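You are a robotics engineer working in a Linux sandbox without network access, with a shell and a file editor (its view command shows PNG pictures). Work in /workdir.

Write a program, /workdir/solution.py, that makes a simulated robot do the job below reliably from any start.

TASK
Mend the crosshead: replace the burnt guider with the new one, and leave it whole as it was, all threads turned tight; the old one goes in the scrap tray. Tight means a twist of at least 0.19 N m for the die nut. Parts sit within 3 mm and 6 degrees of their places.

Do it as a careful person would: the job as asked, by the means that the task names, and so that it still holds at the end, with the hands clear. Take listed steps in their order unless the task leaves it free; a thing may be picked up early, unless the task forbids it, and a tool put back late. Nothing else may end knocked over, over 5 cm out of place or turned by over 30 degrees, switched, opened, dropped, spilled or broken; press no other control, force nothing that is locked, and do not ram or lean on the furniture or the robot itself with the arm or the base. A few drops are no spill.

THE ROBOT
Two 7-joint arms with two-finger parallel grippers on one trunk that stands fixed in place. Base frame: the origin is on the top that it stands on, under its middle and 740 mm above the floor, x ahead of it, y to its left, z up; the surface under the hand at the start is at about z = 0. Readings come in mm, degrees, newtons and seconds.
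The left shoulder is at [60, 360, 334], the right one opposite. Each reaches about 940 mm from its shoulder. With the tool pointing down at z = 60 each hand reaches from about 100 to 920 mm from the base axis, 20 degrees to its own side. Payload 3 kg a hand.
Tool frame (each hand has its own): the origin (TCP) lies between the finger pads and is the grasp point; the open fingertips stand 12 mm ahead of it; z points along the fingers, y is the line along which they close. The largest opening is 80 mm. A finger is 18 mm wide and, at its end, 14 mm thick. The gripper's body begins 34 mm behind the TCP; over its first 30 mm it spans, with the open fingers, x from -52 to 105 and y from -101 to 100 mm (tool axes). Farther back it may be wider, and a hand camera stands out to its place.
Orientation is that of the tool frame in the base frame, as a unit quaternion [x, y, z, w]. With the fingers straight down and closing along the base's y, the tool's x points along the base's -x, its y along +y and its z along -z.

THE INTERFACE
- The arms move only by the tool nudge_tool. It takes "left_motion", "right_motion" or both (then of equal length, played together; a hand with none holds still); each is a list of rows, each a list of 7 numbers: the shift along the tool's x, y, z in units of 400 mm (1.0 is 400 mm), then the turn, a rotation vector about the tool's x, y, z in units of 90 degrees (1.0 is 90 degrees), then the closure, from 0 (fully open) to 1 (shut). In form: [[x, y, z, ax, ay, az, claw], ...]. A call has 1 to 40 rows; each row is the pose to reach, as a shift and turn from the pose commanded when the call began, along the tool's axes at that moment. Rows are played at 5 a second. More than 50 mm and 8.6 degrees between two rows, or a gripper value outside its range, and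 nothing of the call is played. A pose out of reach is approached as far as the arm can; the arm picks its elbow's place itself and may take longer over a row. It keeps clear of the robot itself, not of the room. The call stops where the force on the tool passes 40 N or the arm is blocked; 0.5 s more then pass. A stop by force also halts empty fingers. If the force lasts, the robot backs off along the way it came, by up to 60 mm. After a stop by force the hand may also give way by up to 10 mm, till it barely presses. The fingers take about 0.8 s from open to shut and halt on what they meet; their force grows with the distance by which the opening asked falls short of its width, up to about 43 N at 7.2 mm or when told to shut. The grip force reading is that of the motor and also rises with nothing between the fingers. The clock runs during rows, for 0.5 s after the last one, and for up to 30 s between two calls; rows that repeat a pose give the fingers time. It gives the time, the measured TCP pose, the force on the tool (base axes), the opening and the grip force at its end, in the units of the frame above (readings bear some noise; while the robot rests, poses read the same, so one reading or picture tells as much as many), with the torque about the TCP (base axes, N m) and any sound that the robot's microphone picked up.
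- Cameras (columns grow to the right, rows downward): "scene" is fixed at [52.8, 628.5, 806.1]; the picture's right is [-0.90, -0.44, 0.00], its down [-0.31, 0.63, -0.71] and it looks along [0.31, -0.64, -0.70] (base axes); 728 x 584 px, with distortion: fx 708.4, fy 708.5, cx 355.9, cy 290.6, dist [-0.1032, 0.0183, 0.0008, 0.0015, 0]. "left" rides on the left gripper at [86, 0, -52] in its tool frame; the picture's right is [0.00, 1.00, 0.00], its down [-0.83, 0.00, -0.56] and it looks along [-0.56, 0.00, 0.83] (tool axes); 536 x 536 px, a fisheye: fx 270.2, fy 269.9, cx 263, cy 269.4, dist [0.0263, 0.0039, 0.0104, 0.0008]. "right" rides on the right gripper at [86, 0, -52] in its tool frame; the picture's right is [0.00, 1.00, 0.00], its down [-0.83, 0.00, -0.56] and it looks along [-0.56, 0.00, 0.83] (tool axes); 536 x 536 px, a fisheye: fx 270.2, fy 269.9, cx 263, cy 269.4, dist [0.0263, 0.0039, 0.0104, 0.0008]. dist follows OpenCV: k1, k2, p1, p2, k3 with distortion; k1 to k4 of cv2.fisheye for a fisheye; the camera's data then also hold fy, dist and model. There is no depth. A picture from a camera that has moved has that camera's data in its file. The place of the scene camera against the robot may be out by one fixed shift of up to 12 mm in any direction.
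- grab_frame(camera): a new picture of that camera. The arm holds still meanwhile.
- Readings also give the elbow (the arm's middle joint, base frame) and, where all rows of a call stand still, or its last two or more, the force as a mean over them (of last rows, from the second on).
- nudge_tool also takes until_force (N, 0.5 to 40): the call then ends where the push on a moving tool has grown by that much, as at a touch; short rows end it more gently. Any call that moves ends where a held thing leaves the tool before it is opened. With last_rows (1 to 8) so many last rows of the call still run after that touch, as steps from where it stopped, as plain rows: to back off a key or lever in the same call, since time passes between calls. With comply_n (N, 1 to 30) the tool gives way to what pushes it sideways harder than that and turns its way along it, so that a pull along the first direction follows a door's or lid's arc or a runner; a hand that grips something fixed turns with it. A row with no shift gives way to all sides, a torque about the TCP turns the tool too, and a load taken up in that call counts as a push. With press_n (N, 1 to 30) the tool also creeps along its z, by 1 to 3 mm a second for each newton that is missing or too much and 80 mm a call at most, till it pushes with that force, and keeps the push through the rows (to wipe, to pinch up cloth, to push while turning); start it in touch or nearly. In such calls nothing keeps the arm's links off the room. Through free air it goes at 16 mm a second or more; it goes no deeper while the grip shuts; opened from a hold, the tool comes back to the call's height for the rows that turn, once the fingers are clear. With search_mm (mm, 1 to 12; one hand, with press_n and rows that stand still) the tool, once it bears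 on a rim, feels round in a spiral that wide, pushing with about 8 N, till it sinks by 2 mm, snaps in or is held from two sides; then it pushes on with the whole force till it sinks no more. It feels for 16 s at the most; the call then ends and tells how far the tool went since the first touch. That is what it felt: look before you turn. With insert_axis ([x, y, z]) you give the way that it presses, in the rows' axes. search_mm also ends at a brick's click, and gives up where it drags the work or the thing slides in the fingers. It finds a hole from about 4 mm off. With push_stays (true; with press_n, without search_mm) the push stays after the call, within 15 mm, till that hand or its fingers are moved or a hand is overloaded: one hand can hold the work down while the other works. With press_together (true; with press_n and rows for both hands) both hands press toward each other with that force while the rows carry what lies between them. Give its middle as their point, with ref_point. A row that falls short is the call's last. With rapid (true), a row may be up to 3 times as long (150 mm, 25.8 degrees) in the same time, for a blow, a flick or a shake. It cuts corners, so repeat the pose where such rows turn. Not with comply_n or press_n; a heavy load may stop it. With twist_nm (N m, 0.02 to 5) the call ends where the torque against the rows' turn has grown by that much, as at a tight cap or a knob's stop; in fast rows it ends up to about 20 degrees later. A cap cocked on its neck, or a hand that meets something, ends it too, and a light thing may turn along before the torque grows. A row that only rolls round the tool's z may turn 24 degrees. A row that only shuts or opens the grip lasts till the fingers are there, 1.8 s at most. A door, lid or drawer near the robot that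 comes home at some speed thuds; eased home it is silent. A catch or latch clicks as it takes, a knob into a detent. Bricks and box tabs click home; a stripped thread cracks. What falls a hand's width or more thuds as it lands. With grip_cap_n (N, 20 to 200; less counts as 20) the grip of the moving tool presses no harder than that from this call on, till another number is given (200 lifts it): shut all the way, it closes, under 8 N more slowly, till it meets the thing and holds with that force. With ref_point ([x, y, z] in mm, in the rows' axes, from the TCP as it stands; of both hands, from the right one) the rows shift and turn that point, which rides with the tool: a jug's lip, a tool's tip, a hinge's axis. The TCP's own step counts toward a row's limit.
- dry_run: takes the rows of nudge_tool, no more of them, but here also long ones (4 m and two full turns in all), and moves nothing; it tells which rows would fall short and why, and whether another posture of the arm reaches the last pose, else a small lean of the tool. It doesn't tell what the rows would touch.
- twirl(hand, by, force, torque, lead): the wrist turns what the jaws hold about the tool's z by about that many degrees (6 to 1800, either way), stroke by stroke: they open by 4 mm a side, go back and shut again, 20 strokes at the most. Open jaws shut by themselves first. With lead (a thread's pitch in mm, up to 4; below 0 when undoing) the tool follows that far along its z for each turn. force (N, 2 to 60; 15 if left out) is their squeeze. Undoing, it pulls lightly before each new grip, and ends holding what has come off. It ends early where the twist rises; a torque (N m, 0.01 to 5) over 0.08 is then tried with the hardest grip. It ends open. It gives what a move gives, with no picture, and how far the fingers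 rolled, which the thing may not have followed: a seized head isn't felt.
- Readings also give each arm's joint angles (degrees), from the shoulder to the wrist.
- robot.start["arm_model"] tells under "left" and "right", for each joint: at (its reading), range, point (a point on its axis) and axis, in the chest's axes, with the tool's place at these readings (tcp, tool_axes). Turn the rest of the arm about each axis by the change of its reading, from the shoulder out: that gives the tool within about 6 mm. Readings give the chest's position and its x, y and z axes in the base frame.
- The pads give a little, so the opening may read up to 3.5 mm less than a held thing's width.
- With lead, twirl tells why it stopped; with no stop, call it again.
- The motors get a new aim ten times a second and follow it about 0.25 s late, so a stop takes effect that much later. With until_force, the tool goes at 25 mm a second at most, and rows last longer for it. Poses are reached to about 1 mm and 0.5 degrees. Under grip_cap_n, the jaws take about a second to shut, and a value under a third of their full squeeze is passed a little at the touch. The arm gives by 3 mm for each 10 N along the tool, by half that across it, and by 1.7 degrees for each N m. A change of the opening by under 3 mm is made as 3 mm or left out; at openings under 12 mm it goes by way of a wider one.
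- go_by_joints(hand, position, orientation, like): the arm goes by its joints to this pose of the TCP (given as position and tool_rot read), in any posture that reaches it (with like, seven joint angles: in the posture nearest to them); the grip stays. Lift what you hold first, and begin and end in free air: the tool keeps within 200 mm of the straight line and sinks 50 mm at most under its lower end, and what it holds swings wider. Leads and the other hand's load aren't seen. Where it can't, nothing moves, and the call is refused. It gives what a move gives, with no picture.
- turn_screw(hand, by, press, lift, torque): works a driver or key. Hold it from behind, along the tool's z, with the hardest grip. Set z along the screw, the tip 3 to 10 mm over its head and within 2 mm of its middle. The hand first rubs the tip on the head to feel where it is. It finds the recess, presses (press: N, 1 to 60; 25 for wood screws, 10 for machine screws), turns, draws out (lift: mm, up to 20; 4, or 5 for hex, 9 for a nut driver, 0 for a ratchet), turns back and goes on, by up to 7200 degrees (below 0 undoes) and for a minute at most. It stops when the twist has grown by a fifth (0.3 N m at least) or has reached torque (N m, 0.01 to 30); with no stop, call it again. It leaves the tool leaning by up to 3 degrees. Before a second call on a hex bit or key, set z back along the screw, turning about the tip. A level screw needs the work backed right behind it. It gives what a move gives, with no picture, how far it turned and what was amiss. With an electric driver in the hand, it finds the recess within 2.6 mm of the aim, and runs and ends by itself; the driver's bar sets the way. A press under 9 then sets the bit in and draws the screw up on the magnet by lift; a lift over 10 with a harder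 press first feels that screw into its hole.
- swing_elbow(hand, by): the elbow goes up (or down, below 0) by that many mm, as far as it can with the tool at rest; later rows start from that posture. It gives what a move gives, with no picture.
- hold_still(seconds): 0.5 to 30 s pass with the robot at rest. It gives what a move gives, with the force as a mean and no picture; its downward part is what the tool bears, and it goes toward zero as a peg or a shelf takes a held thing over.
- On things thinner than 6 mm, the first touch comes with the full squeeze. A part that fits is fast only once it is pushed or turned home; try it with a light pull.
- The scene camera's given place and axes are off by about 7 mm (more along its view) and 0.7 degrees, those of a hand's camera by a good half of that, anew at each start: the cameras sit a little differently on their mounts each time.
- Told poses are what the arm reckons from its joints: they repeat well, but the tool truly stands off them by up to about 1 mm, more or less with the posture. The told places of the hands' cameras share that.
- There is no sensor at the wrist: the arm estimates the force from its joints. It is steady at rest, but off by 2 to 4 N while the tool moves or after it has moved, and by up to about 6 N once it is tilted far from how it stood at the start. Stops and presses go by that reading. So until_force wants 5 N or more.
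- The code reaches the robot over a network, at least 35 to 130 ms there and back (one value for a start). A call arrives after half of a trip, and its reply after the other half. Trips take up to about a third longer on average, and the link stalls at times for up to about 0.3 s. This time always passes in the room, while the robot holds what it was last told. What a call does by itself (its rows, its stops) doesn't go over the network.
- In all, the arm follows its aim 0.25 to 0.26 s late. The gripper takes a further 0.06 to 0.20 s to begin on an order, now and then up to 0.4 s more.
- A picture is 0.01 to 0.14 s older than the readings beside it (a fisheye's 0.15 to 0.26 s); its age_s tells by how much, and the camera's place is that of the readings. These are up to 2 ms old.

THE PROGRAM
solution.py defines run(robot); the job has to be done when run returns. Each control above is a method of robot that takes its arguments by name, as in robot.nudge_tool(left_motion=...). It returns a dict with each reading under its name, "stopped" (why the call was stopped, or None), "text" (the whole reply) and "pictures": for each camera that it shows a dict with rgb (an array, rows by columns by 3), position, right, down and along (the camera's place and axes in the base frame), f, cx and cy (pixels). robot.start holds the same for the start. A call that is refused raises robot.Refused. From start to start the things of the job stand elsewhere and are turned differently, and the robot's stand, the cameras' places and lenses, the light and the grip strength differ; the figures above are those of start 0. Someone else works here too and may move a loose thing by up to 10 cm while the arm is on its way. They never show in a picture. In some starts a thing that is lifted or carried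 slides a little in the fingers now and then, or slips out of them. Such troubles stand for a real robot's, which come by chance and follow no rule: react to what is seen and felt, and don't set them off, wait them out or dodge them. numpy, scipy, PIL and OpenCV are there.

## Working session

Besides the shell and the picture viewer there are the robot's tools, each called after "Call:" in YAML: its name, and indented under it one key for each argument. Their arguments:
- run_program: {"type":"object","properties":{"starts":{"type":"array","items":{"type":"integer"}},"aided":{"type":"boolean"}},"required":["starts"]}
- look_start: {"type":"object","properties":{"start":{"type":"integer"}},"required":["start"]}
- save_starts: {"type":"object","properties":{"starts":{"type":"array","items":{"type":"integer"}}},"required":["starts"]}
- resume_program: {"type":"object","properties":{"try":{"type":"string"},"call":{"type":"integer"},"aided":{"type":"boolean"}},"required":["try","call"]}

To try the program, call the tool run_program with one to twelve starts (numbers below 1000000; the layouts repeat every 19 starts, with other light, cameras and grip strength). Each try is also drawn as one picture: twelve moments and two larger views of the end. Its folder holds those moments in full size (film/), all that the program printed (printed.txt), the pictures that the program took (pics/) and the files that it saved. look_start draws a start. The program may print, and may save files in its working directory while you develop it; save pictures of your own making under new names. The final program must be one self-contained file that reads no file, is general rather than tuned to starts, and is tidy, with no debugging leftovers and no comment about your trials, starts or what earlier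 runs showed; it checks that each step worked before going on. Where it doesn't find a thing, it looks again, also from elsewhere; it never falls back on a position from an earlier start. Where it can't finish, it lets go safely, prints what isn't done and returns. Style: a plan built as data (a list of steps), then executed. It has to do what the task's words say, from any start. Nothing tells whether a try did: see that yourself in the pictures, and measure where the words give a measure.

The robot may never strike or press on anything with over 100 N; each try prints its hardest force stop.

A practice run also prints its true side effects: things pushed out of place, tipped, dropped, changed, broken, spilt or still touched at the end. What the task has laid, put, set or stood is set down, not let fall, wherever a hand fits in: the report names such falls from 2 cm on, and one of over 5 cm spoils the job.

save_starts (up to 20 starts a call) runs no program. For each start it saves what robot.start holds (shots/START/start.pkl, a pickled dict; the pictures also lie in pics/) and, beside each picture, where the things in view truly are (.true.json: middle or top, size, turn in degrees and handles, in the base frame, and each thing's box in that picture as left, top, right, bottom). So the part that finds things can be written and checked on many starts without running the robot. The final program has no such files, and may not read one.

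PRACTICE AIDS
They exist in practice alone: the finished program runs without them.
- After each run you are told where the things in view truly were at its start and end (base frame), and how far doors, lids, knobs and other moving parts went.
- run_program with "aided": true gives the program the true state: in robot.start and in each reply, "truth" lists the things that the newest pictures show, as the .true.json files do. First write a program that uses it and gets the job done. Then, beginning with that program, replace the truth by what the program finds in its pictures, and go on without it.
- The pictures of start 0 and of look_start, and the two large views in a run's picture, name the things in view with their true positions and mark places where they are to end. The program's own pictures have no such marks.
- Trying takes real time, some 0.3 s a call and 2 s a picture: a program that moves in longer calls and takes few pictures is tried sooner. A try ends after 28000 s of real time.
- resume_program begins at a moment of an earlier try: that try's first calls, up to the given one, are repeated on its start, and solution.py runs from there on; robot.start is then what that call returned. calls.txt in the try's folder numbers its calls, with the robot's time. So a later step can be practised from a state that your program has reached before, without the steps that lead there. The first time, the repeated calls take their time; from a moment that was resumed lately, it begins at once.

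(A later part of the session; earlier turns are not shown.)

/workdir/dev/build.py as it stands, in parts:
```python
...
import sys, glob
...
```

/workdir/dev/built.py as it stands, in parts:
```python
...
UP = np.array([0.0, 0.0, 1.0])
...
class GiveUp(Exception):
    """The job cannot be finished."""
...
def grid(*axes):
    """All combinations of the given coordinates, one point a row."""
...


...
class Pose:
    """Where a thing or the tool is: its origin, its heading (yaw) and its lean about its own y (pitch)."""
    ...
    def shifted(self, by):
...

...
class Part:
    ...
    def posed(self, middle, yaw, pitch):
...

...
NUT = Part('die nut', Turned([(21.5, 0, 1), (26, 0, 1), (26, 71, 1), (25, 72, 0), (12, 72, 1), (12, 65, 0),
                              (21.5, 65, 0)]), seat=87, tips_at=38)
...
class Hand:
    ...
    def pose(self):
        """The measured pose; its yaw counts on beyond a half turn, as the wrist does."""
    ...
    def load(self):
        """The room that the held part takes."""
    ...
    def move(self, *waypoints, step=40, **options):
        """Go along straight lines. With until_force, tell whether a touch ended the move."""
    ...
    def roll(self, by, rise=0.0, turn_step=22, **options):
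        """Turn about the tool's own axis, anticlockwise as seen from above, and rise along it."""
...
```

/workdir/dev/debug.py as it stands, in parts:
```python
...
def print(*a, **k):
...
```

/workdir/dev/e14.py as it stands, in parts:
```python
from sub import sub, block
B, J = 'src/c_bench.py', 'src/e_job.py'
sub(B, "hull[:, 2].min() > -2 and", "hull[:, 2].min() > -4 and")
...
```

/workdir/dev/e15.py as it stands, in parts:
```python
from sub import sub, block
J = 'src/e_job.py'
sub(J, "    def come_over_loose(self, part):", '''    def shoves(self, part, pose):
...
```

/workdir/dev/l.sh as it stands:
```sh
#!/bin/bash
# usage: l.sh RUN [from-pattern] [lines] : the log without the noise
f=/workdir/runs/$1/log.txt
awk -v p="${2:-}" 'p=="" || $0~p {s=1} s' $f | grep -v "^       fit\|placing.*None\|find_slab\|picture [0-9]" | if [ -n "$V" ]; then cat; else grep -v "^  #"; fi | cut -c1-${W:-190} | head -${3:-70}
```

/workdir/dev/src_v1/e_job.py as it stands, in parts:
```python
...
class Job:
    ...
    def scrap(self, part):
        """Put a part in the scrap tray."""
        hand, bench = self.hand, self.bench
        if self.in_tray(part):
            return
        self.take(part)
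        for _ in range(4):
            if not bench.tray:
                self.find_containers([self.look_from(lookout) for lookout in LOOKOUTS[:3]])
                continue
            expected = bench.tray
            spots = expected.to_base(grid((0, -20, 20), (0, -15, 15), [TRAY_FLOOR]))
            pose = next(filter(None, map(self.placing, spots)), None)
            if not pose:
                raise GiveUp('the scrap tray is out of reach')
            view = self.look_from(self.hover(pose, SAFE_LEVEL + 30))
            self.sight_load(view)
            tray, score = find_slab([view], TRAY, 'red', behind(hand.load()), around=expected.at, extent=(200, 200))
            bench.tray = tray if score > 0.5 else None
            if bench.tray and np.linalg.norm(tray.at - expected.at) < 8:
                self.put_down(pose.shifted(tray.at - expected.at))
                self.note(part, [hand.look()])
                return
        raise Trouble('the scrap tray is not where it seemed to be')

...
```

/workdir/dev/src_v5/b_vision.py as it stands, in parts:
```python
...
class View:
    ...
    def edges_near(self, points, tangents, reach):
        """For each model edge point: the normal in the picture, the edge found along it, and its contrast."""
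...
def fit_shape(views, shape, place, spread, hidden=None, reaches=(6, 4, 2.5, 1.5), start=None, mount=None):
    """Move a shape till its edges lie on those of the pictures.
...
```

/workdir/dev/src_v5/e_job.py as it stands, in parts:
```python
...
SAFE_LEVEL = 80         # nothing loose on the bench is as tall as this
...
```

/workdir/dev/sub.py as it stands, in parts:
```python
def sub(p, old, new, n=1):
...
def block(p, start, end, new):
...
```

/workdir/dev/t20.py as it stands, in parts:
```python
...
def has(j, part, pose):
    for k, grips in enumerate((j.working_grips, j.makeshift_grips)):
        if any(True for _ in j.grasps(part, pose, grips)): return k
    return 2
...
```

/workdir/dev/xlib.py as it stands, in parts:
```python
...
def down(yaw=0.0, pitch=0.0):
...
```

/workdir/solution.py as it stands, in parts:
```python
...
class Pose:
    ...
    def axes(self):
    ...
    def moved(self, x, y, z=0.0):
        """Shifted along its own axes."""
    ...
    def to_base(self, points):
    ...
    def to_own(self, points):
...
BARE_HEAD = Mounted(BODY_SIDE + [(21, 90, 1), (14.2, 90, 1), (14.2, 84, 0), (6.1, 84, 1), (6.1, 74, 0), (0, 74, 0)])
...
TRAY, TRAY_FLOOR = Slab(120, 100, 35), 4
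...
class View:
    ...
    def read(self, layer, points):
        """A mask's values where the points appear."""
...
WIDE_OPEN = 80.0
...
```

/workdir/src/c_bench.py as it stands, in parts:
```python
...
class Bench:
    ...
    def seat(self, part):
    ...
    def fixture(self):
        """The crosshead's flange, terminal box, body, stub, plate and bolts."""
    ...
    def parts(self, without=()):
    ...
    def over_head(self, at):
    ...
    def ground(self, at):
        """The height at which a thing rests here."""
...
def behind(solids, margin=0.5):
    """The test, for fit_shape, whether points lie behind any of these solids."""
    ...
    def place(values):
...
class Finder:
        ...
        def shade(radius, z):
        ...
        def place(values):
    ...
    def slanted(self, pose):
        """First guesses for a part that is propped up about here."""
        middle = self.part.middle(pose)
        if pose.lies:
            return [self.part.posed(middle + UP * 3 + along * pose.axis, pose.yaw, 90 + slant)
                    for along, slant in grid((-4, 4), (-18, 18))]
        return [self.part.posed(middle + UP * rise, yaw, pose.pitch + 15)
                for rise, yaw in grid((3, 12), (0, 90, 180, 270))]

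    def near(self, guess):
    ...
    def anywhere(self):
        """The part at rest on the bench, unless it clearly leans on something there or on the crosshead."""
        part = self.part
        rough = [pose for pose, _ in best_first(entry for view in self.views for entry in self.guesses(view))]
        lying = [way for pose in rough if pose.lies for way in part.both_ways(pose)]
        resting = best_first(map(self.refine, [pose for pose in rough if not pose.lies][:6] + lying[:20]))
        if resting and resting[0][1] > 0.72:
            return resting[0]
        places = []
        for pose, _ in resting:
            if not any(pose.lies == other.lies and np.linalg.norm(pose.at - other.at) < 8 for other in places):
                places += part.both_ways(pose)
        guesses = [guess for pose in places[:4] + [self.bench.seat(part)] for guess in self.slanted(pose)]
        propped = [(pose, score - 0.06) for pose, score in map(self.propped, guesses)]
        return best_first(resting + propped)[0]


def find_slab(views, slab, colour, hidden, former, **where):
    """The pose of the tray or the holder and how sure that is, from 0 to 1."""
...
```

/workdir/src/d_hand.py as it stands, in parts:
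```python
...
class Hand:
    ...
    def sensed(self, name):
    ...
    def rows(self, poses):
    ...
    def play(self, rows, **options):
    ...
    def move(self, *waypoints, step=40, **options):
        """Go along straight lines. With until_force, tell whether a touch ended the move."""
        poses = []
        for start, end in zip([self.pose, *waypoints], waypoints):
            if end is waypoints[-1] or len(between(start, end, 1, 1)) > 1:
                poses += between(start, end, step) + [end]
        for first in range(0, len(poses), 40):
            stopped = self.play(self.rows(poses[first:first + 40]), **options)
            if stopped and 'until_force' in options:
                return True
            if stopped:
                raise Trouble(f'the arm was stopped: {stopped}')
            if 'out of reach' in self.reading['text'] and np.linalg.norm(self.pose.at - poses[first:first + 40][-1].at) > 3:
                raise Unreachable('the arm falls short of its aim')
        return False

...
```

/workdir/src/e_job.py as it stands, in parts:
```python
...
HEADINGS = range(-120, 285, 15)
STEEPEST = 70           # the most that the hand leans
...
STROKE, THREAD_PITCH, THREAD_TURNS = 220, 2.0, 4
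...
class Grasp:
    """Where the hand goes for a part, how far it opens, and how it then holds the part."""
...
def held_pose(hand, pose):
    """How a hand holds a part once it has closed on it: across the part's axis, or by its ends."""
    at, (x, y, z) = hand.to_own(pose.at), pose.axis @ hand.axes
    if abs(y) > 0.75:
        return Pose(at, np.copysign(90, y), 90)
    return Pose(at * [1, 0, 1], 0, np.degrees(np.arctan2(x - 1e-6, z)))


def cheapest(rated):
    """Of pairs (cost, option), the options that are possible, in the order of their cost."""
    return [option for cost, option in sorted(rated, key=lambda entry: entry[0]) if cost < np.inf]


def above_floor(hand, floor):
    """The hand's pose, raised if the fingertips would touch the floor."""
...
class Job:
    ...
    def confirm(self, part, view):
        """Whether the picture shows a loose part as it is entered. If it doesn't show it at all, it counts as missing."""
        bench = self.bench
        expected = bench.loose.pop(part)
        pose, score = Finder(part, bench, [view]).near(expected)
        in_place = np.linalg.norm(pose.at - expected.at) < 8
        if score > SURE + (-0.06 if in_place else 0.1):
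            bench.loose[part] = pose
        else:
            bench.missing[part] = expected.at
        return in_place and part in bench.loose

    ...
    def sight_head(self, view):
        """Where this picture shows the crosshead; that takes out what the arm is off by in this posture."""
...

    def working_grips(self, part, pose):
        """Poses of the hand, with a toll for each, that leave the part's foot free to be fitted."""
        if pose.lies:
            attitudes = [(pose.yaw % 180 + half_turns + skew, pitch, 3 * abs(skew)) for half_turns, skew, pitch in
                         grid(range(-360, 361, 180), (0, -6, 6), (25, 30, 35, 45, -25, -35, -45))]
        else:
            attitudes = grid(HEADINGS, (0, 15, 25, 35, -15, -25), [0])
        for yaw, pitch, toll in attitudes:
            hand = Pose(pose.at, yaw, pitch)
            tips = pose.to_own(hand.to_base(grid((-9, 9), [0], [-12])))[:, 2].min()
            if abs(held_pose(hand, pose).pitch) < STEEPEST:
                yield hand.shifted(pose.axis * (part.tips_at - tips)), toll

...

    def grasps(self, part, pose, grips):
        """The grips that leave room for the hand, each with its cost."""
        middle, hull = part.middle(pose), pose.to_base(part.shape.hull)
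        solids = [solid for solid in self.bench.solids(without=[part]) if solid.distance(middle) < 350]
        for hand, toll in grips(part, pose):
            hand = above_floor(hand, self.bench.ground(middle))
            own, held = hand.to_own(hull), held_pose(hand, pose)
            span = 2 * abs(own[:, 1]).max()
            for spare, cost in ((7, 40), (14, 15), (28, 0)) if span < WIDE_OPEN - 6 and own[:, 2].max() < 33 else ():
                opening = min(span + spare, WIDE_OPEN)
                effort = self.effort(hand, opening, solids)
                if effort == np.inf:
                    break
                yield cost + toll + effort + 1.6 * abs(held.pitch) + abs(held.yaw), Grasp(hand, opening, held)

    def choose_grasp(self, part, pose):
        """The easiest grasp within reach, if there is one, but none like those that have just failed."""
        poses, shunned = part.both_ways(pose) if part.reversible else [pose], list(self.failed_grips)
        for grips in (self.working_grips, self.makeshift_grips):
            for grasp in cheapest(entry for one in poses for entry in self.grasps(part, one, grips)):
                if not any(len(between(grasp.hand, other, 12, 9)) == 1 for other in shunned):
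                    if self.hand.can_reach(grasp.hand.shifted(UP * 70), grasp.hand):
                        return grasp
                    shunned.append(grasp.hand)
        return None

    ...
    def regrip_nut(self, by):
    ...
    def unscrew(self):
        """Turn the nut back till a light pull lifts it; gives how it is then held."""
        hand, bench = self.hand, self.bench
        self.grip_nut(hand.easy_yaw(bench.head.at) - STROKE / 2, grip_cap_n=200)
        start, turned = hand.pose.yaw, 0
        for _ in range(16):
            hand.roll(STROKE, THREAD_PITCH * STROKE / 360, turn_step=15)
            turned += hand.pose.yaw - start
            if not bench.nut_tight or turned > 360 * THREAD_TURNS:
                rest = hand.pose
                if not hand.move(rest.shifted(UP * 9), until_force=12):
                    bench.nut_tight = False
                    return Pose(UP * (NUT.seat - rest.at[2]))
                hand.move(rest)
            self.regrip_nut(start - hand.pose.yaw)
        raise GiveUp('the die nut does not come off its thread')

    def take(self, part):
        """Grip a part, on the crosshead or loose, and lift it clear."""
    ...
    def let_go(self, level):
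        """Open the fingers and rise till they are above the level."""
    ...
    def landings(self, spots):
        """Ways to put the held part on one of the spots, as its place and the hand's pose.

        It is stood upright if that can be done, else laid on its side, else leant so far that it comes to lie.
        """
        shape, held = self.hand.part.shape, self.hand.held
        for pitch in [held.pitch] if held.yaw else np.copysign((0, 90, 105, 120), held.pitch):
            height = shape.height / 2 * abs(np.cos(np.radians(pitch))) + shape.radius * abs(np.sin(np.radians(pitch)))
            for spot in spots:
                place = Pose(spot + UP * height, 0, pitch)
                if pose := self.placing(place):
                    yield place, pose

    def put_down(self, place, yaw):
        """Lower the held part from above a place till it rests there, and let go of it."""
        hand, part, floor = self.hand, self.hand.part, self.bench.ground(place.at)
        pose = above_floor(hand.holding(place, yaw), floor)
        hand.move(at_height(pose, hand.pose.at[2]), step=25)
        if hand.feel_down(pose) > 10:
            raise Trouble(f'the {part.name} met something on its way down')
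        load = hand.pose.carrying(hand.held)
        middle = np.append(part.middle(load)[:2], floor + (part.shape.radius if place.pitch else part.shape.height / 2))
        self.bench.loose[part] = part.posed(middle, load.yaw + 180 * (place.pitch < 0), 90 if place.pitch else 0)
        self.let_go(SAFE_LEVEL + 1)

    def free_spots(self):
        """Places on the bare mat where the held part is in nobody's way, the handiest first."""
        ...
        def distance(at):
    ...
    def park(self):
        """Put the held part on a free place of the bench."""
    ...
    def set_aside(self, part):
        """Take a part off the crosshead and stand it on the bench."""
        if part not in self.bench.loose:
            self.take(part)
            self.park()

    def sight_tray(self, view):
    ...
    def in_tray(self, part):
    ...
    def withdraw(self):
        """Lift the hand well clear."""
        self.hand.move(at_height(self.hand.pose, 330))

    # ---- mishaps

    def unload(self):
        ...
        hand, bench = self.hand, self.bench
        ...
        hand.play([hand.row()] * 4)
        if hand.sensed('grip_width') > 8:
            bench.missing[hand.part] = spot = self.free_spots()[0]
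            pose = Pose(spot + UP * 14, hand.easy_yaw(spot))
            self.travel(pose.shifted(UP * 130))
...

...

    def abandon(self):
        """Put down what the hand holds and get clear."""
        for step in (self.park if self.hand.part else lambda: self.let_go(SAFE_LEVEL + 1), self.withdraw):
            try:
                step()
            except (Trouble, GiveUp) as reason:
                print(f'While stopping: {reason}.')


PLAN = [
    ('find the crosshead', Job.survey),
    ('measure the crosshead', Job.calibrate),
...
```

Call:
run_program:
  starts: [202,203,204,205,206,207,208,210,211,220,191,201]
  aided: true

```text
start 202: the program ran to its end; ended at 627 s after 354 calls; force stops 0; side effects: none; picture: runs/037_start202/film.png
truly, at the start (base frame, mm): new guider middle [186.0, 153.0, 25.0], turned 48.0 degrees; crosshead die middle [255.0, 200.0, 130.0], turned -90.0 degrees; pressure ring middle [255.0, 200.0, 139.0], turned -90.0 degrees; die nut middle [255.0, 200.0, 115.0], turned -90.0 degrees; scrap top [330.0, -11.0, 4.0], turned -66.0 degrees; leaflet middle [579.0, 154.0, 133.0], turned -100.0 degrees
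truly, at the end (base frame, mm): new guider middle [255.0, 200.0, 99.0], turned 107.0 degrees; crosshead die middle [256.0, 199.0, 130.0], turned -90.0 degrees; pressure ring middle [256.0, 199.0, 139.0], turned -90.0 degrees; die nut middle [255.0, 200.0, 115.0], turned -94.0 degrees; burnt guider middle [331.0, -13.0, 29.0], turned 63.0 degrees; scrap top [330.0, -11.0, 4.0], turned -66.0 degrees; scrap tray middle [330.0, -11.0, 18.0], turned -66.0 degrees; leaflet middle [579.0, 154.0, 133.0], turned -100.0 degrees
The crosshead is mended.
cpu 103 calls 354 pics 52

start 203: the program ran to its end; ended at 760 s after 412 calls; force stops 0; side effects: none; picture: runs/037_start203/film.png
truly, at the start (base frame, mm): new guider middle [151.0, -37.0, 25.0], turned 126.0 degrees; crosshead die middle [255.0, 50.0, 130.0], turned -90.0 degrees; pressure ring middle [255.0, 50.0, 139.0], turned -90.0 degrees; die nut middle [255.0, 50.0, 115.0], turned -90.0 degrees; scrap top [321.0, -98.0, 4.0], turned -173.0 degrees; leaflet middle [579.0, 65.0, 133.0], turned -94.0 degrees
truly, at the end (base frame, mm): crosshead die middle [255.0, 50.0, 130.0], turned 6.0 degrees; pressure ring middle [255.0, 50.0, 139.0], turned 26.0 degrees; die nut middle [255.0, 50.0, 115.0], turned -106.0 degrees; burnt guider middle [321.0, -97.0, 29.0], turned -102.0 degrees; scrap top [321.0, -98.0, 4.0], turned -173.0 degrees; scrap tray middle [321.0, -98.0, 18.0], turned -173.0 degrees; leaflet middle [579.0, 65.0, 133.0], turned -94.0 degrees
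The crosshead is mended.
cpu 139 calls 412 pics 61

start 204: the program ran to its end; ended at 524 s after 305 calls; force stops 1, the hardest at 40 N; side effects: none; picture: runs/037_start204/film.png
truly, at the start (base frame, mm): new guider middle [427.0, 66.0, 25.0], turned -155.0 degrees; crosshead die middle [305.0, 150.0, 130.0], turned -90.0 degrees; pressure ring middle [305.0, 150.0, 139.0], turned -90.0 degrees; die nut middle [305.0, 150.0, 115.0], turned -90.0 degrees; scrap top [364.0, -118.0, 4.0], turned -60.0 degrees; leaflet middle [605.0, 119.0, 133.0], turned -82.0 degrees; scrap tray middle [364.0, -118.0, 18.0], turned -60.0 degrees
truly, at the end (base frame, mm): new guider middle [305.0, 150.0, 99.0], turned -140.0 degrees; crosshead die middle [305.0, 149.0, 130.0], turned -134.0 degrees; pressure ring middle [306.0, 149.0, 139.0], turned -89.0 degrees; die nut middle [305.0, 150.0, 115.0], turned -177.0 degrees; burnt guider middle [364.0, -120.0, 29.0], turned -135.0 degrees; scrap top [364.0, -118.0, 4.0], turned -60.0 degrees; leaflet middle [605.0, 119.0, 133.0], turned -82.0 degrees; scrap tray middle [364.0, -118.0, 18.0], turned -60.0 degrees
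The crosshead is mended.
cpu 68 calls 305 pics 38

start 205: the program ran to its end; ended at 552 s after 344 calls; force stops 1, the hardest at 40 N; side effects: none; picture: runs/037_start205/film.png
truly, at the start (base frame, mm): crosshead die middle [255.0, 0.0, 130.0], turned -90.0 degrees; die nut middle [255.0, 0.0, 115.0], turned -90.0 degrees; scrap top [322.0, -249.0, 4.0], turned -89.0 degrees; leaflet middle [560.0, -79.0, 133.0], turned -100.0 degrees
truly, at the end (base frame, mm): crosshead die middle [255.0, -1.0, 130.0], turned -83.0 degrees; pressure ring middle [255.0, -1.0, 139.0], turned -90.0 degrees; die nut middle [255.0, 0.0, 115.0], turned -101.0 degrees; burnt guider middle [321.0, -251.0, 29.0], turned -165.0 degrees; scrap top [322.0, -249.0, 4.0], turned -89.0 degrees; leaflet middle [560.0, -79.0, 133.0], turned -100.0 degrees; scrap tray middle [322.0, -249.0, 18.0], turned -89.0 degrees
The crosshead is mended.
cpu 61 calls 344 pics 38

start 206: the program ran to its end; ended at 519 s after 332 calls; force stops 1, the hardest at 40 N; side effects: none; picture: runs/037_start206/film.png
truly, at the start (base frame, mm): new guider middle [99.0, -186.0, 25.0], turned 130.0 degrees; crosshead die middle [255.0, 50.0, 130.0], turned -90.0 degrees; pressure ring middle [255.0, 50.0, 139.0], turned -90.0 degrees; die nut middle [255.0, 50.0, 115.0], turned -90.0 degrees; scrap top [287.0, -119.0, 4.0], turned 108.0 degrees; leaflet middle [516.0, 142.0, 133.0], turned -98.0 degrees
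truly, at the end (base frame, mm): crosshead die middle [255.0, 50.0, 130.0], turned 171.0 degrees; pressure ring middle [255.0, 50.0, 139.0], turned -86.0 degrees; die nut middle [255.0, 50.0, 115.0], turned -104.0 degrees; burnt guider middle [288.0, -119.0, 29.0], turned -149.0 degrees; scrap top [287.0, -119.0, 4.0], turned 108.0 degrees; scrap tray middle [287.0, -119.0, 18.0], turned 108.0 degrees; leaflet middle [516.0, 142.0, 133.0], turned -98.0 degrees
The crosshead is mended.
cpu 57 calls 332 pics 39

start 207: the program ran to its end; ended at 1417 s after 508 calls; force stops 1, the hardest at 40 N; side effects: none; picture: runs/037_start207/film.png
truly, at the start (base frame, mm): new guider middle [201.0, 114.0, 25.0], turned -10.0 degrees; crosshead die middle [255.0, 200.0, 130.0], turned -90.0 degrees; pressure ring middle [255.0, 200.0, 139.0], turned -90.0 degrees; die nut middle [255.0, 200.0, 115.0], turned -90.0 degrees; scrap top [307.0, 7.0, 4.0], turned -3.0 degrees; leaflet middle [568.0, 259.0, 133.0], turned -94.0 degrees; scrap tray middle [307.0, 7.0, 18.0], turned -3.0 degrees
truly, at the end (base frame, mm): new guider middle [249.0, 212.0, 101.0], turned -9.0 degrees; die carrier middle [340.0, -130.0, 18.0], turned -120.0 degrees; crosshead die middle [445.0, -57.0, 17.0], turned -120.0 degrees; pressure ring middle [402.0, 217.0, 6.0], turned 15.0 degrees; die nut middle [418.0, 124.0, 36.0], turned 112.0 degrees; burnt guider middle [307.0, 5.0, 29.0], turned -105.0 degrees; scrap top [307.0, 7.0, 4.0], turned -3.0 degrees; scrap tray middle [307.0, 7.0, 18.0], turned -3.0 degrees; leaflet middle [568.0, 259.0, 133.0], turned -94.0 degrees
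Stopped: the new guider is not where it was. Not done: fit the new guider; fit the die carrier; fit the die; f
cpu 731 calls 508 pics 113

start 208: the program ran to its end; ended at 477 s after 301 calls; force stops 0; side effects: none; picture: runs/037_start208/film.png
truly, at the start (base frame, mm): new guider middle [174.0, -41.0, 25.0], turned 30.0 degrees; crosshead die middle [305.0, 100.0, 130.0], turned -90.0 degrees; pressure ring middle [305.0, 100.0, 139.0], turned -90.0 degrees; die nut middle [305.0, 100.0, 115.0], turned -90.0 degrees; scrap top [397.0, -158.0, 4.0], turned -102.0 degrees; leaflet middle [494.0, 156.0, 133.0], turned -83.0 degrees; scrap tray middle [397.0, -158.0, 18.0], turned -102.0 degrees
truly, at the end (base frame, mm): new guider middle [305.0, 100.0, 99.0], turned 29.0 degrees; crosshead die middle [305.0, 99.0, 130.0], turned -75.0 degrees; pressure ring middle [305.0, 99.0, 139.0], turned -88.0 degrees; die nut middle [305.0, 100.0, 115.0], turned -97.0 degrees; burnt guider middle [399.0, -158.0, 29.0], turned -119.0 degrees; scrap top [397.0, -158.0, 4.0], turned -102.0 degrees; leaflet middle [494.0, 156.0, 133.0], turned -83.0 degrees; scrap tray middle [397.0, -158.0, 18.0], turned -102.0 degrees
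The crosshead is mended.
cpu 48 calls 301 pics 38

start 210: the program ran to its end; ended at 342 s after 185 calls; force stops 0; side effects: xh carrier is still touched; picture: runs/037_start210/film.png
truly, at the start (base frame, mm): new guider middle [302.0, 85.0, 9.0], turned -82.0 degrees; die nut middle [205.0, 150.0, 115.0], turned -90.0 degrees; scrap top [284.0, -112.0, 4.0], turned -93.0 degrees; leaflet middle [459.0, 51.0, 133.0], turned -88.0 degrees
truly, at the end (base frame, mm): new guider middle [205.0, 150.0, 99.0], turned 75.0 degrees; die carrier middle [224.0, -11.0, 330.0], turned 99.0 degrees; crosshead die middle [308.0, 243.0, 17.0], turned 166.0 degrees; pressure ring middle [131.0, 34.0, 6.0], turned -150.0 degrees; die nut middle [401.0, -281.0, 36.0], turned -159.0 degrees; burnt guider middle [285.0, -112.0, 29.0], turned -60.0 degrees; scrap top [284.0, -112.0, 4.0], turned -93.0 degrees; scrap tray middle [284.0, -112.0, 18.0], turned -93.0 degrees; leaflet middle [459.0, 51.0, 133.0], turned -88.0 degrees
While stopping: there is no place for the die carrier.
Stopped: there is no place for the die carrier. Not done: fit the die carrier; fit the die; fit the pressure r
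cpu 63 calls 185 pics 27

start 211: the program ran to its end; ended at 528 s after 304 calls; force stops 0; side effects: none; picture: runs/037_start211/film.png
truly, at the start (base frame, mm): new guider middle [260.0, 37.0, 25.0], turned -115.0 degrees; crosshead die middle [255.0, 150.0, 130.0], turned -90.0 degrees; pressure ring middle [255.0, 150.0, 139.0], turned -90.0 degrees; die nut middle [255.0, 150.0, 115.0], turned -90.0 degrees; scrap top [328.0, -117.0, 4.0], turned -88.0 degrees; leaflet middle [535.0, 230.0, 133.0], turned -97.0 degrees; scrap tray middle [328.0, -117.0, 18.0], turned -88.0 degrees
truly, at the end (base frame, mm): new guider middle [255.0, 150.0, 99.0], turned -116.0 degrees; crosshead die middle [255.0, 149.0, 130.0], turned -116.0 degrees; pressure ring middle [256.0, 149.0, 139.0], turned -89.0 degrees; die nut middle [255.0, 150.0, 115.0], turned -93.0 degrees; burnt guider middle [329.0, -118.0, 29.0], turned -119.0 degrees; scrap top [328.0, -117.0, 4.0], turned -88.0 degrees; leaflet middle [535.0, 230.0, 133.0], turned -97.0 degrees; scrap tray middle [328.0, -117.0, 18.0], turned -88.0 degrees
The crosshead is mended.
cpu 73 calls 304 pics 41

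start 220: the program ran to its end; ended at 520 s after 322 calls; force stops 0; side effects: none; picture: runs/037_start220/film.png
truly, at the start (base frame, mm): new guider middle [359.0, -12.0, 9.0], turned 1.0 degrees; crosshead die middle [305.0, 100.0, 130.0], turned -90.0 degrees; pressure ring middle [305.0, 100.0, 139.0], turned -90.0 degrees; die nut middle [305.0, 100.0, 115.0], turned -90.0 degrees; scrap top [172.0, -68.0, 4.0], turned -86.0 degrees; leaflet middle [629.0, 15.0, 133.0], turned -94.0 degrees
truly, at the end (base frame, mm): new guider middle [305.0, 100.0, 99.0], turned 39.0 degrees; crosshead die middle [306.0, 99.0, 130.0], turned -86.0 degrees; pressure ring middle [306.0, 99.0, 139.0], turned -85.0 degrees; die nut middle [305.0, 100.0, 115.0], turned -98.0 degrees; burnt guider middle [174.0, -69.0, 29.0], turned -47.0 degrees; scrap top [172.0, -68.0, 4.0], turned -86.0 degrees; scrap tray middle [172.0, -68.0, 18.0], turned -86.0 degrees; leaflet middle [629.0, 15.0, 133.0], turned -94.0 degrees
The crosshead is mended.
cpu 50 calls 322 pics 41

start 191: the program ran to its end; ended at 701 s after 428 calls; force stops 1, the hardest at 40 N; side effects: none; picture: runs/037_start191/film.png
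truly, at the start (base frame, mm): new guider middle [302.0, 85.0, 9.0], turned -82.0 degrees; crosshead die middle [205.0, 150.0, 130.0], turned -90.0 degrees; pressure ring middle [205.0, 150.0, 139.0], turned -90.0 degrees; die nut middle [205.0, 150.0, 115.0], turned -90.0 degrees; scrap top [284.0, -112.0, 4.0], turned -93.0 degrees; leaflet middle [459.0, 51.0, 133.0], turned -88.0 degrees
truly, at the end (base frame, mm): new guider middle [205.0, 150.0, 99.0], turned 119.0 degrees; crosshead die middle [205.0, 150.0, 130.0], turned -95.0 degrees; pressure ring middle [204.0, 150.0, 139.0], turned 30.0 degrees; die nut middle [205.0, 150.0, 115.0], turned -13.0 degrees; burnt guider middle [284.0, -113.0, 29.0], turned -60.0 degrees; scrap top [284.0, -112.0, 4.0], turned -93.0 degrees; leaflet middle [459.0, 51.0, 133.0], turned -88.0 degrees; scrap tray middle [284.0, -112.0, 18.0], turned -93.0 degrees
The crosshead is mended.
cpu 74 calls 428 pics 48

start 201: the program ran to its end; ended at 602 s after 350 calls; force stops 0; side effects: none; picture: runs/037_start201/film.png
truly, at the start (base frame, mm): new guider middle [359.0, -11.0, 9.0], turned 1.0 degrees; crosshead die middle [305.0, 100.0, 130.0], turned -90.0 degrees; pressure ring middle [305.0, 100.0, 139.0], turned -90.0 degrees; die nut middle [305.0, 100.0, 115.0], turned -90.0 degrees; scrap top [172.0, -68.0, 4.0], turned -85.0 degrees; leaflet middle [629.0, 16.0, 133.0], turned -93.0 degrees
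truly, at the end (base frame, mm): new guider middle [305.0, 100.0, 99.0], turned 57.0 degrees; crosshead die middle [305.0, 99.0, 130.0], turned -90.0 degrees; pressure ring middle [306.0, 99.0, 139.0], turned -86.0 degrees; die nut middle [305.0, 100.0, 115.0], turned -116.0 degrees; burnt guider middle [174.0, -70.0, 29.0], turned -45.0 degrees; scrap top [172.0, -68.0, 4.0], turned -85.0 degrees; scrap tray middle [172.0, -68.0, 18.0], turned -85.0 degrees; leaflet middle [629.0, 16.0, 133.0], turned -93.0 degrees
The crosshead is mended.
cpu 77 calls 350 pics 45
```

```bash
cd /workdir; python dev/slips.py 037 | grep -v " R " | sed 's/037_start//; s/step //' | cut -c1-150; W=180 dev/l.sh 037_start207 "FORCED DROP new" 26; echo; W=180 dev/l.sh 037_start210 "step 8" 40
```

```text
191 F 3 take off the pressure r | p[130.3, 34.9, 194.7] | T pressure ring [133, 43, 6] y-20 t0
191 F 11 put on the die nut (af | p[217.0, 127.3, 235.9] | T die nut [31, 103, 26] y-51 t90
191 40N 11 put on the die nut (af   #382 r t613.4 n2 {'press_n': 10, 'search_mm': 3} p[205.7, 149.3, 137.5] y120 p-0.1 F[2.1, 2.8, -5.5] Mz0.01 w51.6 
201 F 2 unscrew the die nut and | p[159.7, 80.9, 73.9] | T die nut [161, 80, 36] y-73 t0
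201 F 5 take off the die carrie | p[331.7, 30.7, 185.2] | T new guider [374, -17, 9] y170 t90; die carrier [340, -161, 19] y80 t90
202 F 3 take off the pressure r | p[400.0, 125.3, 93.8] | T pressure ring [398, 126, 6] y-90 t0
202 F 8 fit the die carrier (af | p[255.5, 199.8, 174.0] | T die carrier [255, 200, 103] y-94 t0
203 F 6 put the burnt guider in | p[322.2, -93.5, 44.8] | T burnt guider [322, -98, 29] y-102 t0
203 F 10 fit the pressure ring  | p[255.0, 51.4, 180.6] | T pressure ring [291, 162, 6] y47 t180
204 F 2 unscrew the die nut and | p[305.7, 151.4, 207.0] | T die nut [305, 150, 123] y11 t0
204 40N 2 unscrew the die nut and   #63 r t140.4 n15  p[305.2, 149.8, 136.9] y4 p0.3 F[-0.2, -0.6, 1.9] Mz-0.02 w51.8 f38.8 q[85, 21, -21, 123, 13, 37
204 F 2 unscrew the die nut and | p[170.7, 72.6, 234.7] | T die nut [194, 85, 36] y156 t0
205 F 5 take off the die carrie | p[255.0, -0.3, 185.0] | T die carrier [255, 0, 103] y-89 t0
205 F 5 take off the die carrie | p[130.6, 65.4, 111.6] | T die carrier [129, 64, 18] y151 t0
205 40N 11 put on the die nut (af   #280 r t447.8 n7 {'until_force': 7} p[255.4, -0.7, 137.8] y105 p0.1 F[2.2, 5.5, -10.9] Mz-0.16 w51.9 f26.9 q[16, -
206 F 9 fit the die (after call | p[254.8, 51.3, 166.6] | T crosshead die [257, 47, 132] y-90 t17
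206 40N 11 put on the die nut (af   #283 r t429.6 n8 {'until_force': 7} p[254.9, 50.9, 137.3] y105 p0.1 F[0.2, 2.9, -3.9] Mz0.22 w51.8 f40.6 q[50, 5, 
207 F 2 unscrew the die nut and | p[271.9, 190.1, 235.6] | T die nut [255, 200, 123] y10 t0
207 40N 2 unscrew the die nut and   #66 r t142.4 n15  p[255.6, 199.7, 138.5] y-147 p-0.1 F[-0.4, -0.7, 0.9] Mz-0.18 w51.8 f32.2 q[20, 36, 52, 115, -40
207 F 7 fit the new guider (aft | p[256.1, 197.2, 129.7] | T new guider [250, 212, 103] y-8 t37
208 F 3 take off the pressure r | p[305.8, 147.7, 194.6] | T pressure ring [305, 100, 139] y-90 t0
208 F 4 take off the die (after | p[325.5, -39.8, 165.2] | T crosshead die [325, -34, 17] y-90 t0
210 F 4 take off the die (after | p[309.3, 244.2, 46.0] | T crosshead die [308, 243, 17] y166 t0
210 F 5 take off the die carrie | p[235.1, 5.1, 185.4] | T die carrier [225, -11, 18] y99 t180
211 F 5 take off the die carrie | p[254.3, 150.8, 164.8] | 
211 F 5 take off the die carrie | p[460.3, -175.3, 160.7] | T die carrier [459, -174, 18] y-130 t0
220 F 2 unscrew the die nut and | p[160.0, 79.4, 131.0] | T die nut [161, 79, 36] y-68 t0
220 F 3 take off the pressure r | p[305.1, 100.0, 170.2] | 
!! FORCED DROP new guider row 1 in ['insert']
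      T new guider [250, 212, 103] y-8 t37
!! Trying again: the new guider has slipped from the fingers.
>> recover  the new guider has slipped from the fingers
>> unload 
>> retrieve  new guider
    sight_head   -> P([255.  199.2   0. ] y-0 p0.0)
    height_on_head  new guider  -> None
>> search  new guider [256.1 197.2 129.7]
    anywhere new guider -> P([250.3 207.8  80. ] y-39 p13.8) 0.39
    anywhere new guider -> P([251.  211.4  76.8] y290 p17.5) 0.47
    anywhere new guider -> P([251.  211.7  81.3] y289 p22.8) 0.55
>> take  new guider
    choose_grasp  new guider P([251.  211.7  81.3] y289 p22.8) -> G(P([255.  200.3 110.1] y15 p0.0) o63 held P([ -0.9   0.  -28.9] y0 p1.9))
    near new guider P([251.  211.7  81.3] y289 p22.8) -> P([248.3 209.8  81.3] y318 p22.8) 0.20
!! Trying again: the new guider is not where it was.
>> recover  the new guider is not where it was
>> retrieve  new guider
    sight_head   -> P([255.4 198.9   0. ] y-0 p0.0)
    height_on_head  new guider  -> None
>> search  new guider [251.  211.7  81.3]
    anywhere new guider -> P([250.2 209.9  79.2] y299 p16.5) 0.40
    anywhere new guider -> P([251.2 209.9  77.6] y293 p14.1) 0.48
>> take  new guider
    choose_grasp  new guider P([251.2 209.9  77.6] y293 p14.1) -> G(P([254.3 202.8 108.5] y30 p0.0) o55 held P([  0.9   0.  -30.9] y0 p-1.7))
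    near new guider P([251.2 209.9  77.6] y293 p14.1) -> P([250.  209.4  77.6] y294 p14.1) 0.30

==== step 8 fit the die carrier (after call 176, t 324.0)
>> take  die carrier
    choose_grasp  die carrier P([223.2 -10.2  36. ] y-0 p180.0) -> G(P([223.2 -10.2  18. ] y135 p15.0) o66 held P([-4.7  0.  17.4] y0 p165.0))
    near die carrier P([223.2 -10.2  36. ] y-0 p180.0) -> P([223.5 -10.6  36. ] y-0 p180.0) 0.62
      T die carrier [223, -12, 99] y99 t180
>> insert  die carrier
>> park 
>> park 
!! While stopping: there is no place for the die carrier.
      T die carrier [224, -11, 330] y99 t180
!! Stopped: there is no place for the die carrier. Not done: fit the die carrier; fit the die; fit the pressure ring; put on the die nut; tighten the die nut; withdraw.
!! cpu 63 calls 185 pics 27
```

```bash
cd /workdir/dev; cat > e16.py <<'EOF'
from sub import sub, block
B, J = 'src/c_bench.py', 'src/e_job.py'
sub(B, '''        return [self.part.posed(middle + UP * rise, yaw, pose.pitch + 15)
                for rise, yaw in grid((3, 12), (0, 90, 180, 270))]
''', '''        return [self.part.posed(middle + UP * 4, yaw, pose.pitch + 15) for yaw in range(0, 360, 90)]
''')
sub(B, '''        guesses = [guess for pose in places[:4] + [self.bench.seat(part)] for guess in self.slanted(pose)]
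''', '''        guesses = [guess for pose in places[:4] for guess in self.slanted(pose)]
        guesses += [Pose(self.bench.seat(part).at + UP * rise, yaw, slant)
                    for rise, slant in ((3, 15), (11, 15), (11, 35)) for yaw in range(0, 360, 60)]
''')
sub(J, '''    """How a hand holds a part once it has closed on it: across the part's axis, or by its ends."""''',
'''    """How a hand holds a part once it has closed on it: across the part's axis, or by its ends.

    The pitch of a part that is upside down counts as negative, as the hand can lean far only away from its camera.
    """''')
sub(J, "0, np.degrees(np.arctan2(x - 1e-6, z)))", "0, (np.degrees(np.arctan2(x, z)) + 235) % 360 - 235)")
sub(J, '''        It is stood upright if that can be done, else laid on its side, else leant so far that it comes to lie.
''', '''        It is stood upright if that can be done, else laid on its side, or leant so far that it comes to lie,
        or at the worst stood upside down.
''')
sub(J, "np.copysign((0, 90, 105, 120), held.pitch)", "np.copysign((0, 90, 105, 120, 180), held.pitch)")
sub(J, '''        middle = np.append(part.middle(load)[:2], floor + (part.shape.radius if place.pitch else part.shape.height / 2))
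        self.bench.loose[part] = part.posed(middle, load.yaw + 180 * (place.pitch < 0), 90 if place.pitch else 0)
''', '''        height, pitch = (part.shape.radius, 90) if place.lies else (part.shape.height / 2, abs(place.pitch))
        middle = np.append(part.middle(load)[:2], floor + height)
        self.bench.loose[part] = part.posed(middle, load.yaw + 180 * (place.pitch < 0), pitch)
''')
block(J, "        start, turned = hand.pose.yaw, 0\n", "        raise GiveUp('the die nut does not come off", '''        start, turned = hand.pose.yaw, 0
        for stroke in range(16):
            rest = hand.pose
            if not bench.nut_tight or turned > 360 * THREAD_TURNS:
                if not hand.move(rest.shifted(UP * 9), until_force=12):
                    bench.nut_tight = False
                    return Pose(UP * (NUT.seat - rest.at[2]))
                hand.move(rest)
            if stroke:
                self.regrip_nut(start - rest.yaw)
            hand.roll(STROKE, THREAD_PITCH * STROKE / 360, turn_step=15)
            turned += hand.pose.yaw - start
''')
block(J, "    def abandon(self):", "PLAN = [", '''    def abandon(self):
        """Put down what the hand holds, by feel if there is no better way, and get clear."""
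        for step in (self.park, self.unload, self.withdraw):
            try:
                if self.hand.part or step == self.withdraw:
                    step()
            except (Trouble, GiveUp) as reason:
                print(f'While stopping: {reason}.')


''')
sub(J, '''        """Lift the hand well clear."""
        self.hand.move(''', '''        """Lift the hand well clear."""
        if not self.hand.part:
            self.let_go(SAFE_LEVEL + 1)
        self.hand.move(''')
EOF
python e16.py; grep "picture\|anywhere" ../runs/037_start207/log.txt | grep -B1 "anywhere new" | grep -o "picture [0-9]*" | head -4 | tr '\n' ' '; grep -n "anywhere\|FORCED" ../runs/037_start206/log.txt | cut -c1-150
```

```text
picture 5 picture 25 picture 26 picture 27 21:    anywhere new guider -> P([  98.5 -184.     0. ] y0 p0.0) 0.74
316:!! FORCED DROP crosshead die row 28 in ['insert', 'travel']
347:    anywhere crosshead die -> P([253.9  52.6 116.1] y301 p17.4) 0.69
```

```bash
cd /workdir/dev; python t28.py 036_start191:crosshead:27,28,29,30 036_start192:new:20,21,22,23 037_start207:new:22,23,24,25
```

```text
036_start191 crosshead die [205.29 151.87 132.48] 80 13 0.64 truth [206.0, 153.0, 132.0] -89.0 14 25s
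036_start192 new guider [200.69 246.57   9.75] 462 113 0.73 truth [201.0, 245.0, 11.0] -165.0 110 26s
037_start207 new guider [250.9  210.03 102.47] 111 38 0.74 truth [250.0, 212.0, 103.0] -8.0 37 20s
```

View /tmp/m.png

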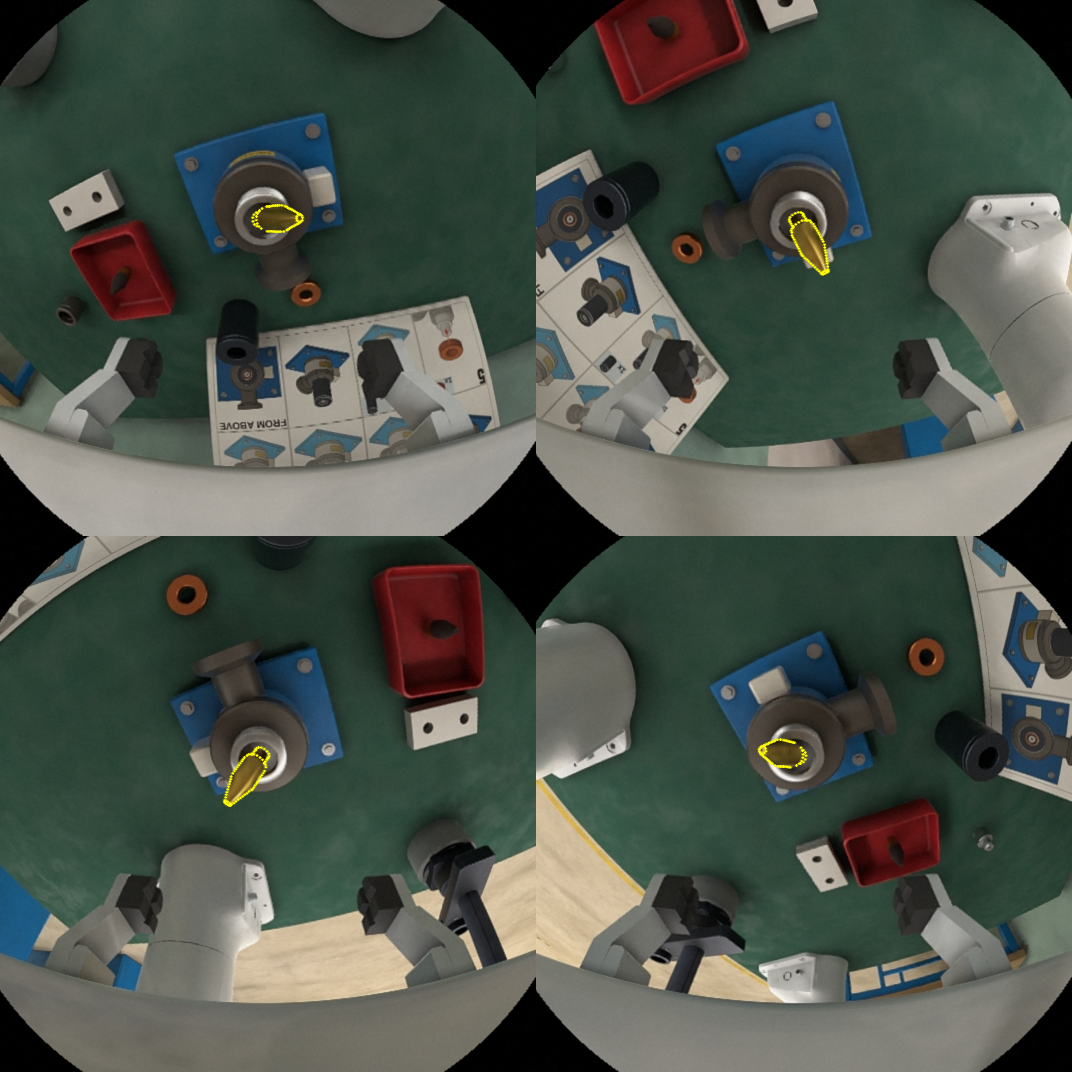

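```bash
cd /workdir/dev; cat > e17.py <<'EOF'
from sub import sub, block
B, J = 'src/c_bench.py', 'src/e_job.py'
block(J, "    def working_grips(self, part, pose):", "    def choose_grasp(", '''    def grasps(self, part, pose, grips):
        """The grips that leave room for the hand, each with its cost. A part that is askew turns as the fingers close."""
        middle, hull = part.middle(pose), pose.to_base(part.shape.hull)
        solids = [solid for solid in self.bench.solids(without=[part]) if solid.distance(middle) < 350]
        for hand, toll in grips(part, pose):
            hand = above_floor(hand, self.bench.ground(middle))
            own, held = hand.to_own(hull), held_pose(hand, pose)
            span = 2 * abs(own[:, 1]).max()
            if span > WIDE_OPEN - 6 or own[:, 2].max() > 33:
                continue
            x, y, z = pose.axis @ hand.axes
            skew = np.degrees(np.arcsin(min(abs(y), np.hypot(x, z))))
            toll += 4 * skew + 1.6 * abs(held.pitch) + abs(held.yaw)
            for spare, cost in ((7, 40), (14, 15), (28, 0)):
                opening = min(span + spare, WIDE_OPEN)
                effort = self.effort(hand, opening, solids)
                if effort == np.inf:
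                    break
                yield cost + toll + effort, Grasp(hand, opening, held)

''')
sub(J, "(self.working_grips, self.makeshift_grips)", "(working_grips, makeshift_grips)")
sub(J, "def cheapest(rated):", '''def working_grips(part, pose):
    """Poses of the hand that leave the part's foot free to be fitted, each with a toll."""
    if pose.lies:
        headings = pose.yaw % 180 + grid(range(-360, 361, 180), (0, -6, 6)).sum(1)
        attitudes = grid(headings, (25, 30, 35, 45, -25, -35, -45))
    else:
        attitudes = grid(HEADINGS, (0, 15, 25, 35, -15, -25))
    for yaw, pitch in attitudes:
        hand = Pose(pose.at, yaw, pitch)
        tips = pose.to_own(hand.to_base(grid((-9, 9), [0], [-12])))[:, 2].min()
        if abs(held_pose(hand, pose).pitch) < STEEPEST:
            yield hand.shifted(pose.axis * (part.tips_at - tips)), 0


def makeshift_grips(part, pose):
    """Poses of the hand that will do to take the part to a better place or to tip it over, each with a toll."""
    middle = part.middle(pose) + UP * (0 if pose.lies else max(part.shape.height / 2 - 22, 0))
    for yaw, pitch in grid(pose.yaw % 15 + np.array(HEADINGS), (0, 15, 30, 45, -15, -25)):
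        for aside, back in ((0, 0), (0, 7), (-5, 0), (5, 0), (-11, 0), (11, 0)):
            if abs(aside) < part.shape.height / 3:
                yield Pose(middle, yaw, pitch).moved(aside, 0, back), 5 * (abs(aside) + back)


def cheapest(rated):''')
EOF
python e17.py; sed -i 's/j.working_grips, j.makeshift_grips/working_grips, makeshift_grips/' t20.py; cd ..; python dev/build.py final; awk 'length > 120 {print FILENAME": "FNR": "$0}' src/*.py; python -m pyflakes solution.py 2>&1 | head; python - <<'EOF'
import re
s = open('/workdir/solution.py').read()
names = set(re.findall(r'def (\w+)', s)) | set(re.findall(r'\b([A-Z][A-Z_]{2,})\b', s))
print([n for n in names if len(re.findall(r'\b' + n + r'\b', s)) < 2])
EOF
```

```text
src/b_vision.py: 142:                 found.append((view, points[shown], *view.edges_near(placed[shown], tangents[shown] @ pose.axes.T, reach)))
src/b_vision.py: 186:             score = score * cv2.filter2D(layer, -1, zone.astype(np.float32) / zone.sum(), borderType=cv2.BORDER_CONSTANT)
src/c_bench.py: 179:             return min(shade(NUT.shape.radius, z + by) for by in (-1, 0, 1)) / shade(NUT.shape.radius, (9 * z + 36) / 10)
src/d_hand.py: 135:             if 'out of reach' in self.reading['text'] and np.linalg.norm(self.pose.at - poses[first:first + 40][-1].at) > 3:
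src/e_job.py: 213:         """Whether the picture shows a loose part as it is entered. If it doesn't show it at all, it counts as missing."""
src/e_job.py: 257:         fit = fit_shape([view], BARE_HEAD, lambda values: bench.head.shifted([*values, 0]), (1, 1), hidden, (4, 3, 2, 1.5))
src/e_job.py: 286:         """The grips that leave room for the hand, each with its cost. A part that is askew turns as the fingers close."""
src/e_job.py: 358:         return replace(grasp, hand=grasp.hand.shifted(self.sight_head(view).at - bench.head.at + UP * rise * (rise > 2)))
src/e_job.py: 504:         tray, score = find_slab([view], TRAY, 'red', behind(self.hand.load()), expected, around=expected.at, extent=(200, 200))
src/e_job.py: 523:         place, pose = next(self.landings(expected.to_base(grid((0, -20, 20), (0, -15, 15), [TRAY_FLOOR]))), (None, None))
python3.13: No module named pyflakes
['INTER_CUBIC', 'BORDER_CONSTANT', 'run']
```

```bash
cd /workdir/dev; cat > e18.py <<'EOF'
from sub import sub, block
V, B, H, J = 'src/b_vision.py', 'src/c_bench.py', 'src/d_hand.py', 'src/e_job.py'
sub(V, '''                found.append((view, points[shown], *view.edges_near(placed[shown], tangents[shown] @ pose.axes.T, reach)))
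''', '''                edges = view.edges_near(placed[shown], tangents[shown] @ pose.axes.T, reach)
                found.append((view, points[shown], *edges))
''')
sub(V, '''            score = score * cv2.filter2D(layer, -1, zone.astype(np.float32) / zone.sum(), borderType=cv2.BORDER_CONSTANT)
''', '''            kernel = zone.astype(np.float32) / zone.sum()
            score = score * cv2.filter2D(layer, -1, kernel, borderType=cv2.BORDER_CONSTANT)
''')
sub(B, '''            return min(shade(NUT.shape.radius, z + by) for by in (-1, 0, 1)) / shade(NUT.shape.radius, (9 * z + 36) / 10)
''', '''            beside = z + (NUT.shape.height / 2 - z) / 10
            return min(shade(NUT.shape.radius, z + by) for by in (-1, 0, 1)) / shade(NUT.shape.radius, beside)
''')
sub(H, '''        for first in range(0, len(poses), 40):
            stopped = self.play(self.rows(poses[first:first + 40]), **options)
''', '''        for first in range(0, len(poses), 40):
            stretch = poses[first:first + 40]
            stopped = self.play(self.rows(stretch), **options)
''')
sub(H, "poses[first:first + 40][-1].at) > 3", "stretch[-1].at) > 3")
sub(J, '''"""Whether the picture shows a loose part as it is entered. If it doesn't show it at all, it counts as missing."""''',
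       '''"""Whether the picture shows a loose part as it is entered; one that doesn't show counts as missing."""''')
sub(J, '''        bench = self.bench
        hidden = behind(bench.fixture()[:2] + bench.parts() + self.hand.load())
        fit = fit_shape([view], BARE_HEAD, lambda values: bench.head.shifted([*values, 0]), (1, 1), hidden, (4, 3, 2, 1.5))
        return fit.pose if fit.match > 0.4 else bench.head
''', '''        bench, head = self.bench, self.bench.head
        hidden = behind(bench.fixture()[:2] + bench.parts() + self.hand.load())
        fit = fit_shape([view], BARE_HEAD, lambda values: head.shifted([*values, 0]), (1, 1), hidden, (4, 3, 2, 1.5))
        return fit.pose if fit.match > 0.4 else head
''')
sub(J, "each with its cost. A part that is askew turns as the fingers close.", "each with its cost. A part that is askew turns as they close.")
sub(J, '''        return replace(grasp, hand=grasp.hand.shifted(self.sight_head(view).at - bench.head.at + UP * rise * (rise > 2)))
''', '''        shift = self.sight_head(view).at - bench.head.at + UP * (rise if rise > 2 else 0)
        return replace(grasp, hand=grasp.hand.shifted(shift))
''')
sub(J, '''        tray, score = find_slab([view], TRAY, 'red', behind(self.hand.load()), expected, around=expected.at, extent=(200, 200))
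''', '''        hidden = behind(self.hand.load())
        tray, score = find_slab([view], TRAY, 'red', hidden, expected, around=expected.at, extent=(200, 200))
''')
sub(J, '''        place, pose = next(self.landings(expected.to_base(grid((0, -20, 20), (0, -15, 15), [TRAY_FLOOR]))), (None, None))
''', '''        spots = expected.to_base(grid((0, -20, 20), (0, -15, 15), [TRAY_FLOOR]))
        place, pose = next(self.landings(spots), (None, None))
''')
sub(J, '''        if part not in self.bench.loose:
            self.take(part)
            self.park()
''', '''        bench = self.bench
        if part not in bench.loose or self.in_tray(part) or bench.over_head(bench.loose[part].at):
            self.take(part)
            self.park()
''')
sub(J, '''        if hand.sensed('grip_width') > 8:
            bench.missing[hand.part] = spot = self.free_spots()[0]
''', '''        for spot in self.free_spots()[:1] if hand.sensed('grip_width') > 8 else ():
            bench.missing[hand.part] = spot
''')
EOF
python e18.py; cd ..; python dev/build.py final; awk 'length > 120 {print FILENAME": "FNR": "$0}' src/*.py; wc solution.py; cp solution.py dev/final_a.py
```

```text
 1628  9218 78763 solution.py
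```

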